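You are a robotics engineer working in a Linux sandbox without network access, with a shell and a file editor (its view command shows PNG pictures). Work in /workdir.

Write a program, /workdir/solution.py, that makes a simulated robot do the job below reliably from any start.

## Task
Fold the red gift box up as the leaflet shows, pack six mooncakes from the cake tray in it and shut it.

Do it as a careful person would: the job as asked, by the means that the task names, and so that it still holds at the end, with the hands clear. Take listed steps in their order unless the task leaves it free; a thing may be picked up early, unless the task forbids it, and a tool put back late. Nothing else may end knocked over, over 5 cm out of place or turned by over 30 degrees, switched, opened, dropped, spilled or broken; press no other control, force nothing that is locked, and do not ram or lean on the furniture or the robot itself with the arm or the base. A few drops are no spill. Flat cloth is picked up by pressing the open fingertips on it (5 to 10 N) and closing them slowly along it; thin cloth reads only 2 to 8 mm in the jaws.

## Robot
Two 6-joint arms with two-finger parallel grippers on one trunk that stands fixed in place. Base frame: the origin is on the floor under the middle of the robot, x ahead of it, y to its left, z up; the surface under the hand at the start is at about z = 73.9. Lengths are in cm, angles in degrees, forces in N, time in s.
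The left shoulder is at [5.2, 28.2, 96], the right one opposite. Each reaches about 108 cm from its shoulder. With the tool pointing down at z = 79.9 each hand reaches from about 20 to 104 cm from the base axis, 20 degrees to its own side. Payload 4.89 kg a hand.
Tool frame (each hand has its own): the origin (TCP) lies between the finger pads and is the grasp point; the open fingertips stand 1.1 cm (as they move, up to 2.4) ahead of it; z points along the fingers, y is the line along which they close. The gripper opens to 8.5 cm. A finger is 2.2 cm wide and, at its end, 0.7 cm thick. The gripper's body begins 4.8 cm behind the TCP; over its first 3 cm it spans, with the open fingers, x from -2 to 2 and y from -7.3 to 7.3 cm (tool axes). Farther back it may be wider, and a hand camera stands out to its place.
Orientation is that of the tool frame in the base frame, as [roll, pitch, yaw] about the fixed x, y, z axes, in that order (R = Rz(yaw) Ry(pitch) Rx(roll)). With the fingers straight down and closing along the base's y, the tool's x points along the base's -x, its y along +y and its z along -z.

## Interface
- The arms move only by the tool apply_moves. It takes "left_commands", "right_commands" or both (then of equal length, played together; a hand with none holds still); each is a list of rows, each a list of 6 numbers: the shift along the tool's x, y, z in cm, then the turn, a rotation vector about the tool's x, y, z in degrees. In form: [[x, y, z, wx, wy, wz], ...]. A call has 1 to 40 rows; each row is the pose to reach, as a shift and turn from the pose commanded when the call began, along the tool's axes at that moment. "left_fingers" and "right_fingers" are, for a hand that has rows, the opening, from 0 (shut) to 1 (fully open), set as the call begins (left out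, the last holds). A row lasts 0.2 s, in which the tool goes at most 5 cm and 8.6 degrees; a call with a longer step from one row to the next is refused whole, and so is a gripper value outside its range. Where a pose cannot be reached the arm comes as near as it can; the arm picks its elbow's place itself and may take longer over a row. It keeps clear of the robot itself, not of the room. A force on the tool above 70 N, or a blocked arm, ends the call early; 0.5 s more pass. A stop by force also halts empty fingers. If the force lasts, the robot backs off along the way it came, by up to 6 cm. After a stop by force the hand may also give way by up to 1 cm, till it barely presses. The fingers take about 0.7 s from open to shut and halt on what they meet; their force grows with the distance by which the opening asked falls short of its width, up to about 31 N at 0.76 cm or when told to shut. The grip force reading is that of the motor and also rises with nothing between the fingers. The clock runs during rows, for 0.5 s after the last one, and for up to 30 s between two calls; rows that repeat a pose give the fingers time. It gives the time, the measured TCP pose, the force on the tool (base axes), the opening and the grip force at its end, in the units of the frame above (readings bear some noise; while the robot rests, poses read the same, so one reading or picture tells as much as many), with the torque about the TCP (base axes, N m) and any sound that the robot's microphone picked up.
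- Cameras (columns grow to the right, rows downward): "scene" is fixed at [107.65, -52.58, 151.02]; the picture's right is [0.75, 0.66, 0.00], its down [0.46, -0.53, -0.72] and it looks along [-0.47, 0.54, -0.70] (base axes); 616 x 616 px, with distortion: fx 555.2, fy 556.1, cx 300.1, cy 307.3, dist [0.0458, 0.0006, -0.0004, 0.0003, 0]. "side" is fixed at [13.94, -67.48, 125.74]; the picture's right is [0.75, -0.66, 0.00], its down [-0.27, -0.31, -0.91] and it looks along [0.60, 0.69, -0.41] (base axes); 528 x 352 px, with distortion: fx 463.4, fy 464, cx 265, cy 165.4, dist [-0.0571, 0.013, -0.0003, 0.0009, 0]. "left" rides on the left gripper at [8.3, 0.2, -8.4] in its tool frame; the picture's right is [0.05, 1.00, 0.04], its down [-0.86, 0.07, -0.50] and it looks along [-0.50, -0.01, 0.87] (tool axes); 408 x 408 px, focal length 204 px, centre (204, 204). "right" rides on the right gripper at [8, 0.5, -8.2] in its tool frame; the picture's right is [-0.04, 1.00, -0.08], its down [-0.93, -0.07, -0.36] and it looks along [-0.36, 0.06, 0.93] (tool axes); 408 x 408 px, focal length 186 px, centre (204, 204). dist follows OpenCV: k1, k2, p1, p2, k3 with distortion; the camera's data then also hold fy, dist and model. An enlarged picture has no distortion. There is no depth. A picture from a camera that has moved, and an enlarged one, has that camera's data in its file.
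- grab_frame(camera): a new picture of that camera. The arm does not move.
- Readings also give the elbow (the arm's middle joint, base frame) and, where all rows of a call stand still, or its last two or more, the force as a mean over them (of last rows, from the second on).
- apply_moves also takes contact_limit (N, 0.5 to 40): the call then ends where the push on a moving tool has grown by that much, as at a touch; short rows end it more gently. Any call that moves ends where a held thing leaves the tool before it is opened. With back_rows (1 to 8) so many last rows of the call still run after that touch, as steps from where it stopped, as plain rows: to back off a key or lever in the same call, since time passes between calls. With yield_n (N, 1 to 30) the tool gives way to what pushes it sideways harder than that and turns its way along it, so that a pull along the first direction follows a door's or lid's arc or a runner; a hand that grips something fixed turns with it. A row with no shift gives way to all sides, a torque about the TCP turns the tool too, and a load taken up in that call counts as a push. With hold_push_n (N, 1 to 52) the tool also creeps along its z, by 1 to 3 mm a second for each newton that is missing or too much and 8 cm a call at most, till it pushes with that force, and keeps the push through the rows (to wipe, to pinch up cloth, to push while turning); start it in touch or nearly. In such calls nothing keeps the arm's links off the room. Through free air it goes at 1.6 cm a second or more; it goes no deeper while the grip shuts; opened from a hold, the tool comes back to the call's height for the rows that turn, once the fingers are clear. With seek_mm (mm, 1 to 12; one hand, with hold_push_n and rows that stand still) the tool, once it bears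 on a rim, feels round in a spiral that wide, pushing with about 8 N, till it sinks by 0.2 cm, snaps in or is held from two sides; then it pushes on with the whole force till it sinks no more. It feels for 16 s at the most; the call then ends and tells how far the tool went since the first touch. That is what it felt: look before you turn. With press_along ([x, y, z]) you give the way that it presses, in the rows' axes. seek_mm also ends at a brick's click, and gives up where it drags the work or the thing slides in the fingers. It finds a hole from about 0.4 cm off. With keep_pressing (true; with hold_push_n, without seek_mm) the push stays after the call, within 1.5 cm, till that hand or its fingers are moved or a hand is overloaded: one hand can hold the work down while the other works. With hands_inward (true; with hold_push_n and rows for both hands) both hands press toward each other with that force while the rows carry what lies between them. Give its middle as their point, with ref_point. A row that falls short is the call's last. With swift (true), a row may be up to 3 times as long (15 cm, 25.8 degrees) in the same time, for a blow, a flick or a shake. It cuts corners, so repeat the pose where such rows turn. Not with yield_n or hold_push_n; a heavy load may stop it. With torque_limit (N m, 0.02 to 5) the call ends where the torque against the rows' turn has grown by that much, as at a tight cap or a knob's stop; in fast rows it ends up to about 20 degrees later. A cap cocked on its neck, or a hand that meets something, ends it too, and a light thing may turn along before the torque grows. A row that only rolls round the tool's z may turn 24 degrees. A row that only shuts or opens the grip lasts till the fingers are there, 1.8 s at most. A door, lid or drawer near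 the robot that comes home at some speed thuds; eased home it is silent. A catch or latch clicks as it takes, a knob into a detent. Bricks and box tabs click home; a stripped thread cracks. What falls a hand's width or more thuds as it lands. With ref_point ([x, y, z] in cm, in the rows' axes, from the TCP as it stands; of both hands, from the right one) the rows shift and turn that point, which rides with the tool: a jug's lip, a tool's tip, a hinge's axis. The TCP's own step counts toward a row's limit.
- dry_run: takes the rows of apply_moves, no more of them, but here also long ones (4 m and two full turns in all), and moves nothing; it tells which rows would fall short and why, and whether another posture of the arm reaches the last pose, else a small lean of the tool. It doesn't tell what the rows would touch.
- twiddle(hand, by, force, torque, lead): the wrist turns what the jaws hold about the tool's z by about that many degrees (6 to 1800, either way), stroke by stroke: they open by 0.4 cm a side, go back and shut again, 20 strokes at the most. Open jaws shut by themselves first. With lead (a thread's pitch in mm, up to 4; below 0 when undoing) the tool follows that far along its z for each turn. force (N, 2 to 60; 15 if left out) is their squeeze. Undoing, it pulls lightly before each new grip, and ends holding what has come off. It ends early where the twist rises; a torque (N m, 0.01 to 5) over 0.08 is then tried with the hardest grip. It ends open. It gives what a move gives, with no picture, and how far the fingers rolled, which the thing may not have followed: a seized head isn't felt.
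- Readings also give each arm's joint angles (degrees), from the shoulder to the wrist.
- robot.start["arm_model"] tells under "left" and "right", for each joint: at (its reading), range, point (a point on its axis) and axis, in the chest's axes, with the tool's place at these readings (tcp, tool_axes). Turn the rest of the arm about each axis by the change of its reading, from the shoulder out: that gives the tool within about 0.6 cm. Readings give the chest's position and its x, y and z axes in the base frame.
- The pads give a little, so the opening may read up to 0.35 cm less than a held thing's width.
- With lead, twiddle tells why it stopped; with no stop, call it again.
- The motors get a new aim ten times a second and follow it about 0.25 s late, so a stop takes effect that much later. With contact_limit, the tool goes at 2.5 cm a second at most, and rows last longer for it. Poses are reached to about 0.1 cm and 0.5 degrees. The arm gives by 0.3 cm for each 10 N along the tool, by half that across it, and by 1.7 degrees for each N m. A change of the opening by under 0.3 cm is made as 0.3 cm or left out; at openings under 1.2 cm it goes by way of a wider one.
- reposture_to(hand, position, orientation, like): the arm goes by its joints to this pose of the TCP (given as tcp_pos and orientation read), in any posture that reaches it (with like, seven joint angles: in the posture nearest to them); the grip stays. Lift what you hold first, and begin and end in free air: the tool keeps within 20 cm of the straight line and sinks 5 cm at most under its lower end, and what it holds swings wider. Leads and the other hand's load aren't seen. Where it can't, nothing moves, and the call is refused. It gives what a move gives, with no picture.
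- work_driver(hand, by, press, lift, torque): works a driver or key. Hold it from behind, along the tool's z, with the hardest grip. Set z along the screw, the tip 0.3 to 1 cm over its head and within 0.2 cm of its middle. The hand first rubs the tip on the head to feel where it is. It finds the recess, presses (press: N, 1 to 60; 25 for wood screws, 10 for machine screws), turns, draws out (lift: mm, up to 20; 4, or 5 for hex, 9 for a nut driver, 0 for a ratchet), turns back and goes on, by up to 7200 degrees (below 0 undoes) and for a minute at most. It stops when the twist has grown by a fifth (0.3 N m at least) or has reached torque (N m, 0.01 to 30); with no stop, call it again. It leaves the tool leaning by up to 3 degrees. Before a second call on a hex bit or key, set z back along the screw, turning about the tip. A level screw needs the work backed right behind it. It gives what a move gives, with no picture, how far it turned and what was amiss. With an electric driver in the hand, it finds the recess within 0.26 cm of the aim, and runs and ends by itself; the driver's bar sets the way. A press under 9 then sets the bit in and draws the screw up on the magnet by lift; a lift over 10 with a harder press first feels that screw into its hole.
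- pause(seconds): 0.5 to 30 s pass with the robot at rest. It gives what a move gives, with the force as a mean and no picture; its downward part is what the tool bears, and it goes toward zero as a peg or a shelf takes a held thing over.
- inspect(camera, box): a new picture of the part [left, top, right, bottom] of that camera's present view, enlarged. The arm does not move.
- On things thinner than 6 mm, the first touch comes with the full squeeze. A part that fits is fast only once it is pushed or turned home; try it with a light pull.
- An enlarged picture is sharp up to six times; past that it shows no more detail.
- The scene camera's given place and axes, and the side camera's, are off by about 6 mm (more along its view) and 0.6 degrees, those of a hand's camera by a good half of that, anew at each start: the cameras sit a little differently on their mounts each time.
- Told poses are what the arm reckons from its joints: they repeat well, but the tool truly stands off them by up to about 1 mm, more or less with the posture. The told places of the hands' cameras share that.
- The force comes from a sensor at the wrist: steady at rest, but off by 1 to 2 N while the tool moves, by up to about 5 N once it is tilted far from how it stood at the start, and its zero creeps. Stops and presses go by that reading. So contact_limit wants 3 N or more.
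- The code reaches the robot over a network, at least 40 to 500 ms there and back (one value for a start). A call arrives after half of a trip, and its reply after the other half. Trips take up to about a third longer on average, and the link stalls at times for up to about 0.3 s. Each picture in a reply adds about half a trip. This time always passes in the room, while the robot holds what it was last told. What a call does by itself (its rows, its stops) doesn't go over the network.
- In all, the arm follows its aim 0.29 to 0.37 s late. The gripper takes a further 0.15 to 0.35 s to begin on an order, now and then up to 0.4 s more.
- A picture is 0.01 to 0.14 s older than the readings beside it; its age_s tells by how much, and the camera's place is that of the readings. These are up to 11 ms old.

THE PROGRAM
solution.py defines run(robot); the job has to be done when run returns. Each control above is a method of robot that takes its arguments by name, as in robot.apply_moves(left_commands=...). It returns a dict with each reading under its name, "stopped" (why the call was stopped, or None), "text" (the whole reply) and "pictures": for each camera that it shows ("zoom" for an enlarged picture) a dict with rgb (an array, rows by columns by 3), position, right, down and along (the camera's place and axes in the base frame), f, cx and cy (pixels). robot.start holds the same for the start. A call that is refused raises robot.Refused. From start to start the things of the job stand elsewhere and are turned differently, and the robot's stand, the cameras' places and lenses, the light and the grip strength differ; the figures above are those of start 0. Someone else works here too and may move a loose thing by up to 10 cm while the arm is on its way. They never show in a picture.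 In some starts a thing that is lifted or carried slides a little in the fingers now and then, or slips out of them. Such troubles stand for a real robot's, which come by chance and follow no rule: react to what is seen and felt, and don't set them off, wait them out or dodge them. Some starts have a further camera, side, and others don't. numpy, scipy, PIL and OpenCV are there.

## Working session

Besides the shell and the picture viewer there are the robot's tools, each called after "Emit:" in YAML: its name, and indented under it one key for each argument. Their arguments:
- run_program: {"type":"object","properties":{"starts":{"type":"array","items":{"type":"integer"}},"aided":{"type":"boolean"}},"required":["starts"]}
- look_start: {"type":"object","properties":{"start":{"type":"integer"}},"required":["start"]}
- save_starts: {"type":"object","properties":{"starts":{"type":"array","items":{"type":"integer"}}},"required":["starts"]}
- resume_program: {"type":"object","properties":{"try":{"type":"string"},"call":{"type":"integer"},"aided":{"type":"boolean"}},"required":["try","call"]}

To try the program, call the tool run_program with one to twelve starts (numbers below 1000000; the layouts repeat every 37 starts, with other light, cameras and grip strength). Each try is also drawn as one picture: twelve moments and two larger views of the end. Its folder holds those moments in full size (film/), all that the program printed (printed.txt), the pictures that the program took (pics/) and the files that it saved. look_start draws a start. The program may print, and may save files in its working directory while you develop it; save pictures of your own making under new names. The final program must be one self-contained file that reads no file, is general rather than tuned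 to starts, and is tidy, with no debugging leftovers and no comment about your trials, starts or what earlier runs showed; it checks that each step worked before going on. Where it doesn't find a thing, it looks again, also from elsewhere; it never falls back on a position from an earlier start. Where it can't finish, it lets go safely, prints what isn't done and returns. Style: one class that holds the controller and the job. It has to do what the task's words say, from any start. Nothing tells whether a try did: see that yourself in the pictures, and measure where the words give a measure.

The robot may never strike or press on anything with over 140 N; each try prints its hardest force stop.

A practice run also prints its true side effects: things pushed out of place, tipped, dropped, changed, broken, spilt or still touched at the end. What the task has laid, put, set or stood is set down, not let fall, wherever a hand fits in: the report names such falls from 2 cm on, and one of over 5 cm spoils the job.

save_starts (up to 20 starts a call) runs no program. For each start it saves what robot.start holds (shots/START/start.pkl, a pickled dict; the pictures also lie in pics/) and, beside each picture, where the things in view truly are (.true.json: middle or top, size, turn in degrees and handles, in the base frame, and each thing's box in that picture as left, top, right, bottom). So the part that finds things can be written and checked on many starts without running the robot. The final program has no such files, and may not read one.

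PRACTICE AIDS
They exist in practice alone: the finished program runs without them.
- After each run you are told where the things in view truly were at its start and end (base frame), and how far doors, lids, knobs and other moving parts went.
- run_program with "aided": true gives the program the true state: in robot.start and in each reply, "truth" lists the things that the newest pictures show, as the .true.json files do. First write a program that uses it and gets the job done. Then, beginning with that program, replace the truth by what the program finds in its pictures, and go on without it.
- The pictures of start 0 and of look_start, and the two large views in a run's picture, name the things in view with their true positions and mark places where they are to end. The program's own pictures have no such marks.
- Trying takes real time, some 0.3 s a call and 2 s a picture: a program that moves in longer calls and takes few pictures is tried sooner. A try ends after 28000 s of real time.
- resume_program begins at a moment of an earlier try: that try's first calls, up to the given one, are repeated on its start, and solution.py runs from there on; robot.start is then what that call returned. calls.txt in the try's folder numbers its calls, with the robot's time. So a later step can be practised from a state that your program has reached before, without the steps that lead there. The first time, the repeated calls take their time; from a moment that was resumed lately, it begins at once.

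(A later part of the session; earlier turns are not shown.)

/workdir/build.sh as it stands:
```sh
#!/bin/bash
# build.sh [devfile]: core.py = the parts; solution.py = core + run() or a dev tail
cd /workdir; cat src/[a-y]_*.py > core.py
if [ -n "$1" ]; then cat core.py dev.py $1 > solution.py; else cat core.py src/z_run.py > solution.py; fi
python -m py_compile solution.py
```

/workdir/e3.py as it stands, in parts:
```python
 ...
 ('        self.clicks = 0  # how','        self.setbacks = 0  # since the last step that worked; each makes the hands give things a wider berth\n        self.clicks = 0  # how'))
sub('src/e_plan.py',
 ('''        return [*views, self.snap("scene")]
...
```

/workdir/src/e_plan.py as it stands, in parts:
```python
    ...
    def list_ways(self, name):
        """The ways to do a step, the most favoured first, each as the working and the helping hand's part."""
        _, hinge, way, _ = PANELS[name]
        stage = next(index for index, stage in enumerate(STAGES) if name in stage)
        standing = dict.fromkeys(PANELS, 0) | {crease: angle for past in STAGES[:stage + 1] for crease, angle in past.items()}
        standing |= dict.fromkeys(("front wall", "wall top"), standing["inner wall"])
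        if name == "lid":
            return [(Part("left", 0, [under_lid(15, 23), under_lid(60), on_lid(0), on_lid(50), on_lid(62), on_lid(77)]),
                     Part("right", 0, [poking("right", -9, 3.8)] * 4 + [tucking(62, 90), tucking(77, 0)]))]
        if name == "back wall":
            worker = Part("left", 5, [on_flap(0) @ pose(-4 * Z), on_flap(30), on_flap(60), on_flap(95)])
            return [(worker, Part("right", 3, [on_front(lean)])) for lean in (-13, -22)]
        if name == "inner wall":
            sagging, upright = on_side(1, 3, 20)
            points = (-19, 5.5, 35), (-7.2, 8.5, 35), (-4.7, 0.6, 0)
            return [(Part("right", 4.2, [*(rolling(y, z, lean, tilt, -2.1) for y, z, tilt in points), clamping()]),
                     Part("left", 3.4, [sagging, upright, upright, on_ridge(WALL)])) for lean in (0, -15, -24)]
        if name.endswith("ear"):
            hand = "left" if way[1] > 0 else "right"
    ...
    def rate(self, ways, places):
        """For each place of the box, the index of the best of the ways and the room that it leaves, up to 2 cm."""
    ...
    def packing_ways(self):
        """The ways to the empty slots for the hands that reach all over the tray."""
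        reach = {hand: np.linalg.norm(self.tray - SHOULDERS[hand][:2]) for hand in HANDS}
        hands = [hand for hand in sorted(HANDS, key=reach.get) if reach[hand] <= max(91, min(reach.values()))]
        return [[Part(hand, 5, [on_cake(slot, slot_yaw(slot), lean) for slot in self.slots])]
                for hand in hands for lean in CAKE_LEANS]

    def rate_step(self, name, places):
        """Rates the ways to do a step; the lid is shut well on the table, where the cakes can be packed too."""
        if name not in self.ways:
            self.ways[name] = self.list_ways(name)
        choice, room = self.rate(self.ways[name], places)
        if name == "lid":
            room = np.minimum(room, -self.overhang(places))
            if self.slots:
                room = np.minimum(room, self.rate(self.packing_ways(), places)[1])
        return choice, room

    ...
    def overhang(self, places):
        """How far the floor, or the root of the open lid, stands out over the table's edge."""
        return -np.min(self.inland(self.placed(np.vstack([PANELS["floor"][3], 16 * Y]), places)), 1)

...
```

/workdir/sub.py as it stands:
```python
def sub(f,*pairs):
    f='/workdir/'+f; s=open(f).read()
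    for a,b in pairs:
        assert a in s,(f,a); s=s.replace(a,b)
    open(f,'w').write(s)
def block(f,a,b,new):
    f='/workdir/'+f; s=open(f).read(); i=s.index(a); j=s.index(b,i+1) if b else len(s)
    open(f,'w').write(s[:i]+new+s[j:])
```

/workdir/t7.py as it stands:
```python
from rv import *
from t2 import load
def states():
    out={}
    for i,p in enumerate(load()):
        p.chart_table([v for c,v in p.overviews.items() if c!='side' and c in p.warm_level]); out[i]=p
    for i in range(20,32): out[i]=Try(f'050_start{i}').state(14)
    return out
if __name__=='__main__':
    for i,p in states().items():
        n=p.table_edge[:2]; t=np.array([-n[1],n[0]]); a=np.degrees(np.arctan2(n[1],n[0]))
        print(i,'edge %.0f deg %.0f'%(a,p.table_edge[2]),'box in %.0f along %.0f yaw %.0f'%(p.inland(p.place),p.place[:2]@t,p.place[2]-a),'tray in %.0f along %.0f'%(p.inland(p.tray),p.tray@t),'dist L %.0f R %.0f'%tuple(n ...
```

```bash
cd /workdir && python - <<'EOF'
from sub import sub
sub('src/e_plan.py',
 ('''        """Rates the ways to do a step; the lid is shut well on the table, where the cakes can be packed too."""
''','''        """Rates the ways to do a step.

        The raised lid needs the whole floor on the table, and it is shut where the cakes can be packed too.
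        """
'''),
 ('''        if name == "lid":
            room = np.minimum(room, -self.overhang(places))
            if self.slots:
                room = np.minimum(room, self.rate(self.packing_ways(), places)[1])
''','''        if name in ("back wall", "lid"):
            room = np.minimum(room, -self.overhang(places) - (0 if name == "lid" else 0.5))
        if name == "lid" and self.slots:
            room = np.minimum(room, self.rate(self.packing_ways(), places)[1])
'''))
EOF
./build.sh && python mock.py 19; echo; export OMP_NUM_THREADS=1 OPENBLAS_NUM_THREADS=1; ls -la /tmp/S.pkl
(timeout 540 python t8.py L $(seq 0 15) > /tmp/a.txt 2>&1 & timeout 540 python t8.py L $(seq 16 31) > /tmp/b.txt 2>&1; wait); cat /tmp/a.txt /tmp/b.txt | sed -E 's/ (ns|fs|nfe|ffe|nbe|fbe|fw|iw|nw|f):[lr][0-9]+//g' | cut -c1-150
```

```text
19 216 474 3 | 
-rw-r--r-- 1 agent agent 116813849 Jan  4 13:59 /tmp/S.pkl
0 [68 15 3] >[65 17 3]l bw:l0 l:l0 pack right0 66 1
1 [64 12 31] >[63 12 21]l bw:l0 l:l0 pack right0 67 1
2 [84 27 30] >[77 23 30]l >[68 19 10]l >[71 19 10]l bw:l0 l:l0 pack right2 85 2
3 [85 23 21] >[73 9 21]l >[76 9 -9]l bw:l0 l:l0 pack right1 88 1
4 [77 10 -7] >[78 6 -7]l >[75 14 -17]l >[78 12 -7]l >[78 4 -17]l bw:l0 l:l0 pack right1 66 1
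5 [81 33 56] >[78 21 56]l >[78 23 -14]l >[78 13 16]l bw:l0 l:l0 pack right2 90 4
6 [79 1 -28] >[73 -7 2]l bw:l0 l:l0 pack right0 67 1
7 [71 2 -9] >[67 2 -9]l bw:l0 l:l0 pack right0 72 1
8 [67 36 38] >[62 36 -2]l >[65 26 28]l bw:l0 l:l0 pack left0 77 4
9 [71 -17 -9] >[68 -13 -9]lT bw:l0 l:l0 pack right0 71 0
10 [70 21 1] >[64 27 1]lT >[64 23 11]l bw:l0 l:l0 pack right1 78 1
11 [75 16 -12] >[72 12 -12]l bw:l0 l:l0 pack right1 78 2
12 [76 6 -37] >[72 12 -37]lT >[73 6 -17]l bw:l0 l:l0 pack right0 74 2
13 [71 13 -22] >[69 13 -2]l bw:l0 l:l0 pack right0 71 1
14 [66 16 29] >[65 16 9]l bw:l0 l:l0 pack right0 70 2
15 [75 8 -13] >[72 12 -13]lT bw:l0 >[70 12 -3]l l:l0 pack right0 73 1
16 [73 26 17] >[70 16 7]l bw:l0 l:l0 pack right1 69 3
17 [77 19 19] >[71 13 9]l bw:l0 l:l0 pack right1 81 1
18 [69 1 13] bw:l0 l:l0 pack right0 57 0
19 [61 37 19] >[58 27 19]l >[62 27 19]l bw:l0 l:l0 pack left0 80 2
20 [77 2 22] >[73 6 12]l bw:l0 l:l0 pack right0 71 1
21 [78 7 -12] >[73 19 -12]lT >[75 15 8]l bw:l0 l:l0 pack right2 74 3
22 [66 23 13] >[62 27 13]l >[63 27 13]l bw:l0 l:l0 pack left0 85 2
23 [74 32 -18] >[65 24 12]l >[68 24 12]l bw:l0 l:l0 pack left0 85 3
24 [81 49 -17] >[74 33 -17]l >[72 37 13]l >[86 27 73]l >[75 31 13]l bw:l1 l:l0 pack left0 86 6
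25 [63 25 17] >[61 19 17]l bw:l0 l:l0 pack right0 77 1
26 [67 18 13] >[64 20 13]l bw:l0 l:l0 pack right1 77 1
27 [79 28 -11] >[74 28 -31]l >[80 22 49]l bw:l1 >[79 20 19]l l:l0 pack left0 90 4
28 [82 -2 -12] >[73 8 -2]l >[76 8 -2]l bw:l0 l:l0 pack right1 80 1
29 [67 45 38] >[66 35 -52]l >[61 35 18]l >[69 33 58]l bw:l1 >[67 31 28]l l:l0 pack left0 83 4
30 [80 5 -7] >[74 -5 -7]l >[77 -5 -7]l bw:l0 l:l0 pack right0 85 1
31 [79 27 30] >[65 21 10]l bw:l0 l:l0 pack right1 77 3
```

```bash
cd /workdir && ./build.sh && cp solution.py final_v3.py && md5sum solution.py && tail -2 solution.py && grep -cE "pickle|open\(|truth" solution.py
```

```text
889d81e439c1e444cba281f3ffe93a1a  solution.py
def run(robot):
    BoxPacker(robot).run()
0
```

Emit:
run_program:
  starts: [1027,1064,1038,1041,1063,1069,1065,1060,1066,1062,1057,1068]

```text
start 1027: the program ran to its end; ended at 832 s after 476 calls; force stops 0; side effects: none; picture: runs/058_start1027/film.png
truly, at the start (base frame, cm): red gift box middle [82.4, -2.0, 74.1], turned -12.0 degrees; mooncake middle [82.2, -35.3, 75.7], turned 57.0 degrees; red gift box inside top [82.4, -1.9, 74.2], turned -12.0 degrees; mooncake middle [82.6, -26.8, 75.7], turned -120.0 degrees; mooncake middle [90.1, -29.2, 75.7], turned 1.0 degrees; mooncake middle [81.5, -43.3, 75.7], turned 83.0 degrees; mooncake middle [90.0, -43.3, 75.7], turned 171.0 degrees; mooncake middle [88.7, -36.8, 75.7], turned -140.0 degrees; cake tray middle [86.3, -34.7, 74.5], turned -7.0 degrees; red gift box left side middle [70.4, 0.5, 74.1], turned to 0.0 degrees (shut 90.0, open 0.0); red gift box left front ear middle [68.5, -9.3, 74.1], turned to -0.0 degrees (shut 90.0, open 0.0); red gift box left back ear middle [72.4,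 10.0, 74.1], turned to 0.0 degrees (shut 90.0, open 0.0); red gift box inner wall middle [79.3, -17.1, 74.1], turned to -0.0 degrees (shut 90.0, open 0.0); red gift box left lid wing middle [75.3, 19.5, 74.1], turned to 0.0 degrees (shut 90.0, open 0.0); red gift box wall top middle [79.9, -14.4, 74.1], turned to -0.0 degrees (shut 90.0, open 0.0); red gift box front wall middle [80.4, -11.6, 74.1], turned to -0.0 degrees (shut 90.0, open 0.0)
truly, at the end (base frame, cm): red gift box middle [77.4, 9.7, 74.1], turned -2.0 degrees; mooncake middle [83.1, 12.3, 75.5], turned -122.0 degrees; red gift box inside top [77.4, 9.8, 74.2], turned -2.0 degrees; mooncake middle [82.9, 6.7, 75.5], turned -2.0 degrees; mooncake middle [77.7, 12.3, 75.5], turned 55.0 degrees; mooncake middle [77.5, 7.0, 75.5], turned -143.0 degrees; mooncake middle [72.3, 12.5, 75.5], turned 81.0 degrees; mooncake middle [72.1, 7.2, 75.5], turned 169.0 degrees; red gift box left back ear middle [70.8, 16.8, 76.7], turned to 91.4 degrees (shut 90.0, open 0.0); red gift box back wall middle [77.7, 17.0, 76.7], turned to 87.7 degrees (shut 90.0, open 0.0); red gift box left front ear middle [70.5, 2.9, 76.7], turned to 89.6 degrees (shut 90.0, open 0.0); red gift box left lid wing middle [68.2, 10.1, 77.8], turned to 90.9 degrees (shut 90.0, open 0.0); red gift box left side middle [67.8, 10.0, 76.7], turned to 89.7 degrees (shut 90.0, open 0.0); cake tray middle [86.3, -34.7, 74.5], turned -7.0 degrees; red gift box wall top middle [77.2, 2.6, 79.3], turned to 92.7 degrees (shut 90.0, open 0.0); red gift box front wall middle [77.2, 2.4, 76.7], turned to 89.5 degrees (shut 90.0, open 0.0)
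truly, parts that move: red gift box left side turns from 90 (shut) to 0 (open) degrees: 0 at the start, 0 to 157 on the way, 89.7 at the end; red gift box left front ear turns from 90 (shut) to 0 (open) degrees: -0 at the start, -48.4 to 172 on the way, 89.6 at the end; red gift box left back ear turns from 90 (shut) to 0 (open) degrees: 0 at the start, -48.3 to 170.7 on the way, 91.4 at the end; red gift box inner wall turns from 90 (shut) to 0 (open) degrees: -0 at the start, -0 to 96.7 on the way, 86.5 at the end; red gift box left lid wing turns from 90 (shut) to 0 (open) degrees: 0 at the start, -0.2 to 172 on the way, 90.9 at the end; red gift box wall top turns from 90 (shut) to 0 (open) degrees: -0 at the start, -0 to 102.1 on the way, 92.7 at the end; red gift box front wall turns from 90 (shut) to 0 (open) degrees: -0 at the start, -0 to 90.5 on the way, 89.5 at the end; red gift box back wall turns from 90 (shut) to 0 (open) degrees: -0 at the start, -0.2 to 90.5 on the way, 87.7 at the end
The box is folded, packed with six mooncakes and shut.

start 1064: the program ran to its end; ended at 960 s after 503 calls; force stops 0; side effects: none; picture: runs/058_start1064/film.png
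truly, at the start (base frame, cm): red gift box middle [82.4, -2.0, 74.1], turned -11.0 degrees; mooncake middle [82.2, -35.2, 75.7], turned 57.0 degrees; red gift box inside top [82.4, -1.8, 74.2], turned -11.0 degrees; mooncake middle [82.6, -26.8, 75.7], turned -120.0 degrees; mooncake middle [90.1, -29.2, 75.7], turned 1.0 degrees; mooncake middle [81.5, -43.3, 75.7], turned 83.0 degrees; mooncake middle [90.0, -43.3, 75.7], turned 171.0 degrees; mooncake middle [88.7, -36.8, 75.7], turned -140.0 degrees; red gift box left back ear middle [72.4, 10.0, 74.1], turned to 0.0 degrees (shut 90.0, open 0.0); red gift box left side middle [70.4, 0.5, 74.1], turned to 0.0 degrees (shut 90.0, open 0.0); red gift box left lid wing middle [75.3, 19.5, 74.1], turned to 0.0 degrees (shut 90.0, open 0.0); red gift box left front ear middle [68.5, -9.2, 74.1], turned to -0.0 degrees (shut 90.0, open 0.0); red gift box back wall middle [84.4, 7.7, 74.1], turned to -0.0 degrees (shut 90.0, open 0.0); red gift box lid middle [86.2, 16.9, 74.1], turned to 0.0 degrees (shut 90.0, open 0.0); red gift box front wall middle [80.4, -11.6, 74.1], turned to -0.0 degrees (shut 90.0, open 0.0); red gift box wall top middle [79.9, -14.4, 74.1], turned to -0.0 degrees (shut 90.0, open 0.0)
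truly, at the end (base frame, cm): red gift box middle [77.2, 8.8, 74.1], turned -1.0 degrees; mooncake middle [82.7, 11.5, 75.5], turned 0.0 degrees; red gift box inside top [77.2, 8.9, 74.2], turned -1.0 degrees; mooncake middle [82.7, 6.1, 75.5], turned 178.0 degrees; mooncake middle [77.3, 11.5, 75.5], turned 56.0 degrees; mooncake middle [77.1, 6.1, 75.5], turned -142.0 degrees; mooncake middle [71.8, 11.5, 75.5], turned 82.0 degrees; mooncake middle [71.9, 6.3, 75.5], turned 170.0 degrees; red gift box left back ear middle [70.5, 15.9, 76.7], turned to 89.5 degrees (shut 90.0, open 0.0); red gift box left front ear middle [70.3, 2.0, 76.7], turned to 89.6 degrees (shut 90.0, open 0.0); red gift box back wall middle [77.3, 16.1, 76.7], turned to 87.6 degrees (shut 90.0, open 0.0); red gift box left lid wing middle [68.0, 9.2, 77.5], turned to 91.8 degrees (shut 90.0, open 0.0); red gift box left side middle [67.5, 9.0, 76.7], turned to 89.6 degrees (shut 90.0, open 0.0); cake tray middle [86.4, -34.7, 74.5], turned -7.0 degrees; red gift box wall top middle [77.0, 1.8, 79.3], turned to 93.2 degrees (shut 90.0, open 0.0); red gift box front wall middle [77.0, 1.6, 76.7], turned to 89.5 degrees (shut 90.0, open 0.0)
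truly, parts that move: red gift box left back ear turns from 90 (shut) to 0 (open) degrees: 0 at the start, -47.7 to 171.3 on the way, 89.5 at the end; red gift box left side turns from 90 (shut) to 0 (open) degrees: 0 at the start, 0 to 156.9 on the way, 89.6 at the end; red gift box left lid wing turns from 90 (shut) to 0 (open) degrees: 0 at the start, -0.2 to 172 on the way, 91.8 at the end; red gift box left front ear turns from 90 (shut) to 0 (open) degrees: -0 at the start, -47.8 to 170.5 on the way, 89.6 at the end; red gift box back wall turns from 90 (shut) to 0 (open) degrees: -0 at the start, -0.1 to 90.5 on the way, 87.6 at the end; red gift box lid turns from 90 (shut) to 0 (open) degrees: 0 at the start, -0.6 to 90.8 on the way, 90.7 at the end; red gift box front wall turns from 90 (shut) to 0 (open) degrees: -0 at the start, -0 to 90.5 on the way, 89.5 at the end; red gift box wall top turns from 90 (shut) to 0 (open) degrees: -0 at the start, -0 to 101.9 on the way, 93.2 at the end
The box is folded, packed with six mooncakes and shut.

start 1038: the program ran to its end; ended at 758 s after 485 calls; force stops 0; side effects: none; picture: runs/058_start1038/film.png
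truly, at the start (base frame, cm): red gift box middle [84.1, 27.7, 74.5], turned 30.0 degrees; mooncake middle [86.5, 0.1, 76.1], turned 180.0 degrees; red gift box inside top [84.1, 27.8, 74.6], turned 30.0 degrees; mooncake middle [90.5, -5.2, 76.1], turned 9.0 degrees; mooncake middle [75.0, -10.5, 76.1], turned 158.0 degrees; mooncake middle [84.8, -8.2, 76.1], turned 117.0 degrees; mooncake middle [81.2, -3.9, 76.1], turned -179.0 degrees; mooncake middle [80.7, -13.9, 76.1], turned 73.0 degrees; red gift box left lid wing middle [64.5, 39.0, 74.5], turned to 0.0 degrees (shut 90.0, open 0.0); red gift box left back ear middle [68.7, 30.0, 74.5], turned to 0.0 degrees (shut 90.0, open 0.0); cake tray middle [82.3, -7.3, 74.9], turned -49.0 degrees; red gift box left side middle [73.6, 21.6, 74.5], turned to 0.0 degrees (shut 90.0, open 0.0); red gift box lid middle [74.4, 44.4, 74.5], turned to 0.0 degrees (shut 90.0, open 0.0); red gift box lid flap middle [69.8, 52.2, 74.5], turned to 0.0 degrees (shut 90.0, open 0.0); red gift box back wall middle [79.2, 36.2, 74.5], turned to -0.0 degrees (shut 90.0, open 0.0); red gift box left front ear middle [78.6, 13.0, 74.5], turned to -0.0 degrees (shut 90.0, open 0.0)
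truly, at the end (base frame, cm): red gift box middle [72.8, 17.4, 74.5], turned 10.0 degrees; mooncake middle [77.9, 21.1, 75.9], turned 5.0 degrees; red gift box inside top [72.7, 17.5, 74.6], turned 10.0 degrees; mooncake middle [78.8, 15.5, 75.9], turned 177.0 degrees; mooncake middle [72.3, 19.9, 75.9], turned 154.0 degrees; mooncake middle [73.3, 14.7, 75.9], turned 112.0 degrees; mooncake middle [67.0, 18.9, 75.9], turned 69.0 degrees; mooncake middle [67.9, 13.7, 75.9], turned 175.0 degrees; red gift box left back ear middle [64.8, 23.0, 77.1], turned to 90.4 degrees (shut 90.0, open 0.0); red gift box back wall middle [71.5, 24.6, 77.2], turned to 87.6 degrees (shut 90.0, open 0.0); red gift box left lid wing middle [63.6, 15.9, 78.1], turned to 90.3 degrees (shut 90.0, open 0.0); red gift box left side middle [63.3, 15.7, 77.2], turned to 89.4 degrees (shut 90.0, open 0.0); red gift box right back ear middle [78.3, 25.4, 77.1], turned to 90.4 degrees (shut 90.0, open 0.0); red gift box lid middle [72.7, 17.9, 80.1], turned to 89.8 degrees (shut 90.0, open 0.0); cake tray middle [82.3, -7.3, 74.9], turned -49.0 degrees; red gift box left front ear middle [67.4, 9.3, 77.2], turned to 89.6 degrees (shut 90.0, open 0.0)
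truly, parts that move: red gift box left lid wing turns from 90 (shut) to 0 (open) degrees: 0 at the start, 0 to 172 on the way, 90.3 at the end; red gift box left back ear turns from 90 (shut) to 0 (open) degrees: 0 at the start, -47.5 to 170.7 on the way, 90.4 at the end; red gift box left side turns from 90 (shut) to 0 (open) degrees: 0 at the start, 0 to 156.6 on the way, 89.4 at the end; red gift box lid turns from 90 (shut) to 0 (open) degrees: 0 at the start, -0.5 to 89.8 on the way, 89.8 at the end; red gift box lid flap turns from 90 (shut) to 0 (open) degrees: 0 at the start, 0 to 159 on the way, 89.7 at the end; red gift box back wall turns from 90 (shut) to 0 (open) degrees: -0 at the start, -0.3 to 90.5 on the way, 87.6 at the end; red gift box left front ear turns from 90 (shut) to 0 (open) degrees: -0 at the start, -44.9 to 171.1 on the way, 89.6 at the end; red gift box front wall turns from 90 (shut) to 0 (open) degrees: -0 at the start, -0 to 90.7 on the way, 89.5 at the end
The box is folded, packed with six mooncakes and shut.

start 1041: the program ran to its end; ended at 874 s after 471 calls; force stops 0; side effects: none; picture: runs/058_start1041/film.png
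truly, at the start (base frame, cm): red gift box middle [80.3, 32.7, 73.5], turned 56.0 degrees; mooncake middle [80.0, -4.1, 75.1], turned -104.0 degrees; red gift box inside top [80.2, 32.8, 73.6], turned 56.0 degrees; mooncake middle [95.8, -7.9, 75.1], turned -27.0 degrees; mooncake middle [89.4, -9.4, 75.1], turned 49.0 degrees; mooncake middle [83.0, -9.5, 75.1], turned 160.0 degrees; mooncake middle [94.0, -1.7, 75.1], turned 123.0 degrees; mooncake middle [87.9, -2.3, 75.1], turned -134.0 degrees; red gift box lid middle [64.3, 43.4, 73.5], turned to -0.0 degrees (shut 90.0, open 0.0); red gift box back wall middle [72.1, 38.2, 73.5], turned to -0.0 degrees (shut 90.0, open 0.0); red gift box left lid wing middle [57.7, 34.3, 73.5], turned to 0.0 degrees (shut 90.0, open 0.0); red gift box left back ear middle [65.4, 28.0, 73.5], turned to 0.0 degrees (shut 90.0, open 0.0); red gift box lid flap middle [56.8, 48.4, 73.5], turned to -0.0 degrees (shut 90.0, open 0.0); red gift box right lid wing middle [70.2, 53.0, 73.5], turned to 0.0 degrees (shut 90.0, open 0.0); red gift box right back ear middle [79.0, 48.3, 73.5], turned to 0.0 degrees (shut 90.0, open 0.0); red gift box left side middle [73.5, 22.6, 73.5], turned to 0.0 degrees (shut 90.0, open 0.0)
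truly, at the end (base frame, cm): red gift box middle [76.7, 12.7, 73.5], turned 6.0 degrees; mooncake middle [81.7, 16.0, 74.9], turned 8.0 degrees; red gift box inside top [76.7, 12.8, 73.6], turned 6.0 degrees; mooncake middle [82.3, 10.6, 74.9], turned -99.0 degrees; mooncake middle [76.4, 15.6, 74.9], turned -129.0 degrees; mooncake middle [77.0, 9.9, 74.9], turned 166.0 degrees; mooncake middle [71.1, 15.0, 74.9], turned 55.0 degrees; mooncake middle [71.7, 9.4, 74.9], turned 54.0 degrees; red gift box left back ear middle [69.2, 18.8, 76.1], turned to 92.2 degrees (shut 90.0, open 0.0); red gift box back wall middle [75.9, 19.9, 76.1], turned to 87.9 degrees (shut 90.0, open 0.0); red gift box left lid wing middle [67.5, 11.9, 76.7], turned to 91.3 degrees (shut 90.0, open 0.0); red gift box left side middle [67.1, 11.7, 76.1], turned to 89.4 degrees (shut 90.0, open 0.0); red gift box left front ear middle [70.7, 5.0, 76.1], turned to 89.6 degrees (shut 90.0, open 0.0); red gift box right back ear middle [82.8, 20.2, 76.1], turned to 92.3 degrees (shut 90.0, open 0.0); red gift box lid middle [76.6, 13.2, 78.7], turned to 92.1 degrees (shut 90.0, open 0.0); red gift box wall top middle [77.4, 5.7, 78.7], turned to 92.7 degrees (shut 90.0, open 0.0)
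truly, parts that move: red gift box lid turns from 90 (shut) to 0 (open) degrees: -0 at the start, -0.5 to 92.1 on the way, 92.1 at the end; red gift box back wall turns from 90 (shut) to 0 (open) degrees: -0 at the start, -0.3 to 90.5 on the way, 87.9 at the end; red gift box left lid wing turns from 90 (shut) to 0 (open) degrees: 0 at the start, -0.3 to 172 on the way, 91.3 at the end; red gift box left back ear turns from 90 (shut) to 0 (open) degrees: 0 at the start, -43 to 170.4 on the way, 92.2 at the end; red gift box lid flap turns from 90 (shut) to 0 (open) degrees: -0 at the start, -0 to 157.9 on the way, 87.7 at the end; red gift box right lid wing turns from 90 (shut) to 0 (open) degrees: 0 at the start, 0 to 172 on the way, 91.4 at the end; red gift box right back ear turns from 90 (shut) to 0 (open) degrees: 0 at the start, -39.5 to 171.8 on the way, 92.3 at the end; red gift box left side turns from 90 (shut) to 0 (open) degrees: 0 at the start, 0 to 155.6 on the way, 89.4 at the end
The box is folded, packed with six mooncakes and shut.

start 1063: the program ran to its end; ended at 812 s after 514 calls; force stops 0; side effects: none; picture: runs/058_start1063/film.png
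truly, at the start (base frame, cm): red gift box middle [78.5, 28.4, 74.0], turned -10.0 degrees; mooncake middle [87.3, 6.6, 75.6], turned 112.0 degrees; red gift box inside top [78.5, 28.5, 74.1], turned -10.0 degrees; mooncake middle [93.2, 6.8, 75.6], turned 86.0 degrees; mooncake middle [88.1, -2.6, 75.6], turned -84.0 degrees; mooncake middle [96.4, 2.0, 75.6], turned -61.0 degrees; mooncake middle [82.3, -1.9, 75.6], turned 69.0 degrees; mooncake middle [81.1, 4.3, 75.6], turned 61.0 degrees; red gift box left side middle [66.5, 30.6, 74.0], turned to 0.0 degrees (shut 90.0, open 0.0); red gift box left back ear middle [68.3, 40.2, 74.0], turned to 0.0 degrees (shut 90.0, open 0.0); red gift box back wall middle [80.2, 38.1, 74.0], turned to -0.0 degrees (shut 90.0, open 0.0); red gift box left front ear middle [64.7, 20.9, 74.0], turned to -0.0 degrees (shut 90.0, open 0.0); red gift box front wall middle [76.7, 18.7, 74.0], turned to -0.0 degrees (shut 90.0, open 0.0); red gift box left lid wing middle [70.9, 49.7, 74.0], turned to 0.0 degrees (shut 90.0, open 0.0); red gift box wall top middle [76.2, 15.9, 74.0], turned to -0.0 degrees (shut 90.0, open 0.0); red gift box lid middle [82.0, 47.3, 74.0], turned to 0.0 degrees (shut 90.0, open 0.0)
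truly, at the end (base frame, cm): red gift box middle [77.8, 22.5, 74.0], turned 20.0 degrees; mooncake middle [82.2, 27.1, 75.4], turned 19.0 degrees; red gift box inside top [77.8, 22.6, 74.1], turned 20.0 degrees; mooncake middle [84.1, 21.6, 75.4], turned 91.0 degrees; mooncake middle [77.0, 25.1, 75.4], turned -49.0 degrees; mooncake middle [78.9, 19.8, 75.4], turned 65.0 degrees; mooncake middle [71.9, 23.3, 75.4], turned 117.0 degrees; mooncake middle [73.9, 18.1, 75.4], turned 74.0 degrees; red gift box left back ear middle [69.0, 26.7, 76.7], turned to 90.3 degrees (shut 90.0, open 0.0); red gift box back wall middle [75.4, 29.4, 76.7], turned to 87.6 degrees (shut 90.0, open 0.0); red gift box right back ear middle [81.9, 31.3, 76.7], turned to 90.1 degrees (shut 90.0, open 0.0); red gift box lid middle [77.6, 23.0, 79.6], turned to 89.7 degrees (shut 90.0, open 0.0); red gift box left lid wing middle [69.1, 19.5, 77.6], turned to 90.6 degrees (shut 90.0, open 0.0); red gift box left side middle [68.7, 19.2, 76.7], turned to 89.4 degrees (shut 90.0, open 0.0); red gift box right lid wing middle [86.5, 25.7, 77.6], turned to 90.6 degrees (shut 90.0, open 0.0); red gift box right side middle [86.9, 25.7, 76.7], turned to 89.1 degrees (shut 90.0, open 0.0)
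truly, parts that move: red gift box left side turns from 90 (shut) to 0 (open) degrees: 0 at the start, 0 to 157.2 on the way, 89.4 at the end; red gift box left back ear turns from 90 (shut) to 0 (open) degrees: 0 at the start, -48.7 to 171.6 on the way, 90.3 at the end; red gift box back wall turns from 90 (shut) to 0 (open) degrees: -0 at the start, -0.7 to 90.5 on the way, 87.6 at the end; red gift box left front ear turns from 90 (shut) to 0 (open) degrees: -0 at the start, -48.8 to 170.9 on the way, 89.6 at the end; red gift box front wall turns from 90 (shut) to 0 (open) degrees: -0 at the start, -0 to 90.5 on the way, 89.5 at the end; red gift box left lid wing turns from 90 (shut) to 0 (open) degrees: 0 at the start, 0 to 172 on the way, 90.6 at the end; red gift box wall top turns from 90 (shut) to 0 (open) degrees: -0 at the start, -0 to 87.8 on the way, 84.7 at the end; red gift box lid turns from 90 (shut) to 0 (open) degrees: 0 at the start, -0.6 to 89.7 on the way, 89.7 at the end
The box is folded, packed with six mooncakes and shut.

start 1069: the program ran to its end; ended at 847 s after 489 calls; force stops 0; side effects: none; picture: runs/058_start1069/film.png
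truly, at the start (base frame, cm): red gift box middle [82.0, 3.6, 74.7], turned 4.0 degrees; mooncake middle [99.1, -40.3, 76.4], turned -95.0 degrees; red gift box inside top [82.0, 3.8, 74.8], turned 4.0 degrees; mooncake middle [86.2, -30.3, 76.4], turned -97.0 degrees; mooncake middle [90.6, -37.5, 76.4], turned 46.0 degrees; mooncake middle [96.1, -33.0, 76.4], turned 63.0 degrees; mooncake middle [92.7, -44.2, 76.4], turned 2.0 degrees; mooncake middle [90.6, -26.1, 76.4], turned -122.0 degrees; red gift box left back ear middle [69.1, 12.4, 74.7], turned to 0.0 degrees (shut 90.0, open 0.0); red gift box left side middle [69.8, 2.7, 74.7], turned to 0.0 degrees (shut 90.0, open 0.0); red gift box left lid wing middle [69.2, 22.3, 74.7], turned to 0.0 degrees (shut 90.0, open 0.0); red gift box left front ear middle [70.6, -7.2, 74.7], turned to -0.0 degrees (shut 90.0, open 0.0); red gift box back wall middle [81.2, 13.4, 74.7], turned to -0.0 degrees (shut 90.0, open 0.0); red gift box lid middle [80.5, 22.8, 74.7], turned to 0.0 degrees (shut 90.0, open 0.0); cake tray middle [92.2, -35.2, 75.1], turned 36.0 degrees; red gift box front wall middle [82.8, -6.2, 74.7], turned to -0.0 degrees (shut 90.0, open 0.0)
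truly, at the end (base frame, cm): red gift box middle [75.9, -6.6, 74.7], turned -6.0 degrees; mooncake middle [81.8, -4.5, 76.2], turned -100.0 degrees; red gift box inside top [76.0, -6.5, 74.8], turned -6.0 degrees; mooncake middle [81.2, -10.0, 76.2], turned -127.0 degrees; mooncake middle [76.4, -4.1, 76.2], turned -103.0 degrees; mooncake middle [75.8, -9.4, 76.2], turned 72.0 degrees; mooncake middle [71.0, -3.6, 76.2], turned 40.0 degrees; mooncake middle [70.5, -8.9, 76.2], turned -5.0 degrees; red gift box left front ear middle [68.5, -12.9, 77.3], turned to 89.6 degrees (shut 90.0, open 0.0); red gift box left back ear middle [69.9, 1.0, 77.3], turned to 91.2 degrees (shut 90.0, open 0.0); red gift box wall top middle [75.2, -13.6, 79.9], turned to 90.8 degrees (shut 90.0, open 0.0); red gift box front wall middle [75.2, -13.8, 77.3], turned to 89.5 degrees (shut 90.0, open 0.0); red gift box lid flap middle [75.3, -13.0, 78.1], turned to 89.1 degrees (shut 90.0, open 0.0); red gift box inner wall middle [75.2, -13.3, 77.3], turned to 88.4 degrees (shut 90.0, open 0.0); red gift box left lid wing middle [66.8, -5.5, 78.1], turned to 90.9 degrees (shut 90.0, open 0.0); red gift box back wall middle [76.7, 0.6, 77.3], turned to 87.8 degrees (shut 90.0, open 0.0)
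truly, parts that move: red gift box left back ear turns from 90 (shut) to 0 (open) degrees: 0 at the start, -43 to 172 on the way, 91.2 at the end; red gift box left side turns from 90 (shut) to 0 (open) degrees: 0 at the start, 0 to 155.6 on the way, 89.5 at the end; red gift box left lid wing turns from 90 (shut) to 0 (open) degrees: 0 at the start, 0 to 172 on the way, 90.9 at the end; red gift box left front ear turns from 90 (shut) to 0 (open) degrees: -0 at the start, -43.1 to 170 on the way, 89.6 at the end; red gift box back wall turns from 90 (shut) to 0 (open) degrees: -0 at the start, -0.2 to 90.5 on the way, 87.8 at the end; red gift box lid turns from 90 (shut) to 0 (open) degrees: 0 at the start, -0.3 to 90.6 on the way, 90.6 at the end; red gift box front wall turns from 90 (shut) to 0 (open) degrees: -0 at the start, -0 to 90.6 on the way, 89.5 at the end; red gift box right side turns from 90 (shut) to 0 (open) degrees: 0 at the start, 0 to 154.5 on the way, 89.4 at the end
The box is folded, packed with six mooncakes and shut.

start 1065: the program ran to its end; ended at 1112 s after 532 calls; force stops 0; side effects: none; picture: runs/058_start1065/film.png
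truly, at the start (base frame, cm): red gift box middle [67.2, 44.7, 73.5], turned 38.0 degrees; mooncake middle [74.7, 11.2, 75.0], turned -91.0 degrees; red gift box inside top [67.1, 44.8, 73.6], turned 38.0 degrees; mooncake middle [83.5, 14.4, 75.0], turned -66.0 degrees; mooncake middle [79.8, 7.8, 75.0], turned -173.0 degrees; mooncake middle [79.2, 19.7, 75.0], turned 131.0 degrees; mooncake middle [91.9, 9.1, 75.0], turned 136.0 degrees; mooncake middle [86.7, 5.0, 75.0], turned 99.0 degrees; red gift box left side middle [57.6, 37.1, 73.5], turned to 0.0 degrees (shut 90.0, open 0.0); red gift box back wall middle [61.1, 52.4, 73.5], turned to -0.0 degrees (shut 90.0, open 0.0); red gift box left back ear middle [51.6, 44.8, 73.5], turned to 0.0 degrees (shut 90.0, open 0.0); red gift box front wall middle [73.3, 37.0, 73.5], turned to -0.0 degrees (shut 90.0, open 0.0); red gift box left front ear middle [63.7, 29.4, 73.5], turned to -0.0 degrees (shut 90.0, open 0.0); red gift box wall top middle [75.0, 34.7, 73.5], turned to -0.0 degrees (shut 90.0, open 0.0); red gift box lid middle [55.3, 59.8, 73.5], turned to -0.0 degrees (shut 90.0, open 0.0); red gift box right side middle [76.8, 52.2, 73.5], turned to -0.0 degrees (shut 90.0, open 0.0)
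truly, at the end (base frame, cm): red gift box middle [67.4, 31.2, 73.5], turned 29.0 degrees; mooncake middle [70.9, 36.5, 74.9], turned 165.0 degrees; red gift box inside top [67.3, 31.3, 73.6], turned 29.0 degrees; mooncake middle [73.4, 31.5, 74.9], turned 130.0 degrees; mooncake middle [66.1, 33.6, 74.9], turned -32.0 degrees; mooncake middle [68.7, 29.0, 74.9], turned -67.0 degrees; mooncake middle [61.4, 31.2, 74.9], turned -159.0 degrees; mooncake middle [63.9, 26.3, 74.9], turned 98.0 degrees; red gift box back wall middle [63.8, 37.6, 76.1], turned to 87.9 degrees (shut 90.0, open 0.0); red gift box left back ear middle [58.1, 33.9, 76.0], turned to 92.1 degrees (shut 90.0, open 0.0); red gift box right back ear middle [70.0, 40.5, 76.0], turned to 92.1 degrees (shut 90.0, open 0.0); red gift box lid middle [67.1, 31.7, 78.7], turned to 91.4 degrees (shut 90.0, open 0.0); red gift box left lid wing middle [59.2, 26.9, 76.7], turned to 92.1 degrees (shut 90.0, open 0.0); red gift box left side middle [58.9, 26.6, 76.1], turned to 89.8 degrees (shut 90.0, open 0.0); red gift box right lid wing middle [75.4, 35.8, 76.7], turned to 91.3 degrees (shut 90.0, open 0.0); red gift box right side middle [75.8, 35.8, 76.1], turned to 89.7 degrees (shut 90.0, open 0.0)
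truly, parts that move: red gift box left side turns from 90 (shut) to 0 (open) degrees: 0 at the start, 0 to 157.8 on the way, 89.8 at the end; red gift box back wall turns from 90 (shut) to 0 (open) degrees: -0 at the start, -0.8 to 90.5 on the way, 87.9 at the end; red gift box left back ear turns from 90 (shut) to 0 (open) degrees: 0 at the start, -51.3 to 169.4 on the way, 92.1 at the end; red gift box front wall turns from 90 (shut) to 0 (open) degrees: -0 at the start, -0 to 90.5 on the way, 89.5 at the end; red gift box left front ear turns from 90 (shut) to 0 (open) degrees: -0 at the start, -51.4 to 170.7 on the way, 89.6 at the end; red gift box wall top turns from 90 (shut) to 0 (open) degrees: -0 at the start, -0 to 102 on the way, 94.5 at the end; red gift box lid turns from 90 (shut) to 0 (open) degrees: -0 at the start, -0.4 to 91.4 on the way, 91.4 at the end; red gift box right side turns from 90 (shut) to 0 (open) degrees: -0 at the start, -0 to 155.8 on the way, 89.7 at the end
The box is folded, packed with six mooncakes and shut.

start 1060: the program ran to its end; ended at 925 s after 491 calls; force stops 0; side effects: none; picture: runs/058_start1060/film.png
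truly, at the start (base frame, cm): red gift box middle [81.4, 49.2, 73.4], turned -17.0 degrees; mooncake middle [84.0, 10.7, 75.0], turned -85.0 degrees; red gift box inside top [81.4, 49.3, 73.5], turned -17.0 degrees; mooncake middle [77.0, 0.5, 75.0], turned 120.0 degrees; mooncake middle [89.5, -4.0, 75.0], turned 121.0 degrees; mooncake middle [79.3, -5.8, 75.0], turned -28.0 degrees; mooncake middle [76.2, 6.0, 75.0], turned -90.0 degrees; mooncake middle [85.6, 3.7, 75.0], turned -73.0 degrees; red gift box inner wall middle [76.8, 34.4, 73.4], turned to -0.0 degrees (shut 90.0, open 0.0); red gift box left front ear middle [66.8, 43.4, 73.4], turned to -0.0 degrees (shut 90.0, open 0.0); red gift box wall top middle [77.6, 37.1, 73.4], turned to -0.0 degrees (shut 90.0, open 0.0); red gift box front wall middle [78.5, 39.8, 73.4], turned to -0.0 degrees (shut 90.0, open 0.0); red gift box left side middle [69.7, 52.8, 73.4], turned to 0.0 degrees (shut 90.0, open 0.0); red gift box right front ear middle [90.1, 36.1, 73.4], turned to -0.0 degrees (shut 90.0, open 0.0); red gift box right side middle [93.1, 45.5, 73.4], turned to 0.0 degrees (shut 90.0, open 0.0); red gift box left back ear middle [72.7, 62.1, 73.4], turned to 0.0 degrees (shut 90.0, open 0.0)
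truly, at the end (base frame, cm): red gift box middle [77.1, 28.2, 73.4], turned 14.0 degrees; mooncake middle [81.9, 32.3, 74.8], turned 180.0 degrees; red gift box inside top [77.1, 28.3, 73.5], turned 14.0 degrees; mooncake middle [83.2, 26.9, 74.8], turned -86.0 degrees; mooncake middle [76.6, 30.9, 74.8], turned -92.0 degrees; mooncake middle [77.8, 25.5, 74.8], turned -76.0 degrees; mooncake middle [71.5, 29.6, 74.8], turned 118.0 degrees; mooncake middle [72.6, 24.3, 74.8], turned -29.0 degrees; red gift box left back ear middle [68.8, 33.3, 76.0], turned to 91.7 degrees (shut 90.0, open 0.0); red gift box back wall middle [75.4, 35.3, 76.0], turned to 87.8 degrees (shut 90.0, open 0.0); red gift box right back ear middle [82.1, 36.5, 76.0], turned to 91.5 degrees (shut 90.0, open 0.0); red gift box left lid wing middle [68.1, 26.2, 76.8], turned to 91.6 degrees (shut 90.0, open 0.0); red gift box left side middle [67.8, 25.9, 76.0], turned to 89.6 degrees (shut 90.0, open 0.0); red gift box lid middle [77.0, 28.7, 78.8], turned to 90.7 degrees (shut 90.0, open 0.0); cake tray middle [82.4, 1.3, 73.8], turned -160.0 degrees; red gift box right lid wing middle [86.0, 30.5, 76.8], turned to 91.3 degrees (shut 90.0, open 0.0)
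truly, parts that move: red gift box inner wall turns from 90 (shut) to 0 (open) degrees: -0 at the start, -0 to 107 on the way, 88.6 at the end; red gift box left front ear turns from 90 (shut) to 0 (open) degrees: -0 at the start, -47.8 to 171.9 on the way, 89.6 at the end; red gift box wall top turns from 90 (shut) to 0 (open) degrees: -0 at the start, -0 to 101.7 on the way, 90.6 at the end; red gift box front wall turns from 90 (shut) to 0 (open) degrees: -0 at the start, -0 to 90.5 on the way, 89.5 at the end; red gift box left side turns from 90 (shut) to 0 (open) degrees: 0 at the start, 0 to 156.8 on the way, 89.6 at the end; red gift box right front ear turns from 90 (shut) to 0 (open) degrees: -0 at the start, -37.4 to 169.8 on the way, 89.6 at the end; red gift box right side turns from 90 (shut) to 0 (open) degrees: 0 at the start, 0 to 154.2 on the way, 89.4 at the end; red gift box left back ear turns from 90 (shut) to 0 (open) degrees: 0 at the start, -47.7 to 170.5 on the way, 91.7 at the end
The box is folded, packed with six mooncakes and shut.

start 1066: the program ran to its end; ended at 937 s after 560 calls; force stops 0; side effects: none; picture: runs/058_start1066/film.png
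truly, at the start (base frame, cm): red gift box middle [80.0, 4.6, 74.2], turned -7.0 degrees; mooncake middle [91.7, -33.6, 75.9], turned -12.0 degrees; red gift box inside top [80.0, 4.7, 74.3], turned -7.0 degrees; mooncake middle [93.8, -23.9, 75.9], turned 124.0 degrees; mooncake middle [98.8, -28.3, 75.9], turned -124.0 degrees; mooncake middle [80.9, -31.0, 75.9], turned 57.0 degrees; mooncake middle [85.3, -36.3, 75.9], turned 12.0 degrees; mooncake middle [88.2, -25.7, 75.9], turned 135.0 degrees; red gift box left side middle [67.8, 6.1, 74.2], turned to -0.0 degrees (shut 90.0, open 0.0); red gift box left back ear middle [69.1, 15.8, 74.2], turned to 0.0 degrees (shut 90.0, open 0.0); red gift box left front ear middle [66.6, -3.7, 74.2], turned to -0.0 degrees (shut 90.0, open 0.0); red gift box left lid wing middle [71.2, 25.5, 74.2], turned to 0.0 degrees (shut 90.0, open 0.0); red gift box back wall middle [81.2, 14.3, 74.2], turned to -0.0 degrees (shut 90.0, open 0.0); red gift box front wall middle [78.7, -5.2, 74.2], turned to -0.0 degrees (shut 90.0, open 0.0); red gift box wall top middle [78.4, -8.0, 74.2], turned to -0.0 degrees (shut 90.0, open 0.0)
truly, at the end (base frame, cm): red gift box middle [76.7, -5.7, 74.2], turned -9.0 degrees; mooncake middle [82.6, -3.9, 75.7], turned -102.0 degrees; red gift box inside top [76.7, -5.6, 74.3], turned -9.0 degrees; mooncake middle [81.7, -9.4, 75.7], turned 112.0 degrees; mooncake middle [77.1, -3.2, 75.7], turned 131.0 degrees; mooncake middle [76.4, -8.6, 75.7], turned 63.0 degrees; mooncake middle [71.7, -2.4, 75.7], turned -6.0 degrees; mooncake middle [71.0, -7.8, 75.7], turned 19.0 degrees; red gift box left back ear middle [71.0, 2.1, 76.8], turned to 91.4 degrees (shut 90.0, open 0.0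); red gift box left front ear middle [69.0, -11.6, 76.8], turned to 89.6 degrees (shut 90.0, open 0.0); red gift box wall top middle [75.6, -12.6, 79.4], turned to 92.0 degrees (shut 90.0, open 0.0); red gift box front wall middle [75.6, -12.9, 76.8], turned to 89.5 degrees (shut 90.0, open 0.0); red gift box inner wall middle [75.7, -12.4, 76.8], turned to 87.2 degrees (shut 90.0, open 0.0); red gift box lid flap middle [75.7, -12.0, 77.4], turned to 88.4 degrees (shut 90.0, open 0.0); red gift box left lid wing middle [67.6, -4.2, 77.5], turned to 91.0 degrees (shut 90.0, open 0.0); red gift box left side middle [67.2, -4.3, 76.8], turned to 89.5 degrees (shut 90.0, open 0.0)
truly, parts that move: red gift box left side turns from 90 (shut) to 0 (open) degrees: -0 at the start, -0 to 156.9 on the way, 89.5 at the end; red gift box left back ear turns from 90 (shut) to 0 (open) degrees: 0 at the start, -47.4 to 171.4 on the way, 91.4 at the end; red gift box left front ear turns from 90 (shut) to 0 (open) degrees: -0 at the start, -47.5 to 170.5 on the way, 89.6 at the end; red gift box left lid wing turns from 90 (shut) to 0 (open) degrees: 0 at the start, -0.5 to 172 on the way, 91 at the end; red gift box back wall turns from 90 (shut) to 0 (open) degrees: -0 at the start, -0.1 to 90.5 on the way, 87.8 at the end; red gift box front wall turns from 90 (shut) to 0 (open) degrees: -0 at the start, -0 to 90.3 on the way, 89.5 at the end; red gift box wall top turns from 90 (shut) to 0 (open) degrees: -0 at the start, -0 to 100.4 on the way, 92 at the end; red gift box right side turns from 90 (shut) to 0 (open) degrees: 0 at the start, 0 to 154.6 on the way, 89.5 at the end
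The box is folded, packed with six mooncakes and shut.

start 1062: the program ran to its end; ended at 842 s after 478 calls; force stops 0; side effects: none; picture: runs/058_start1062/film.png
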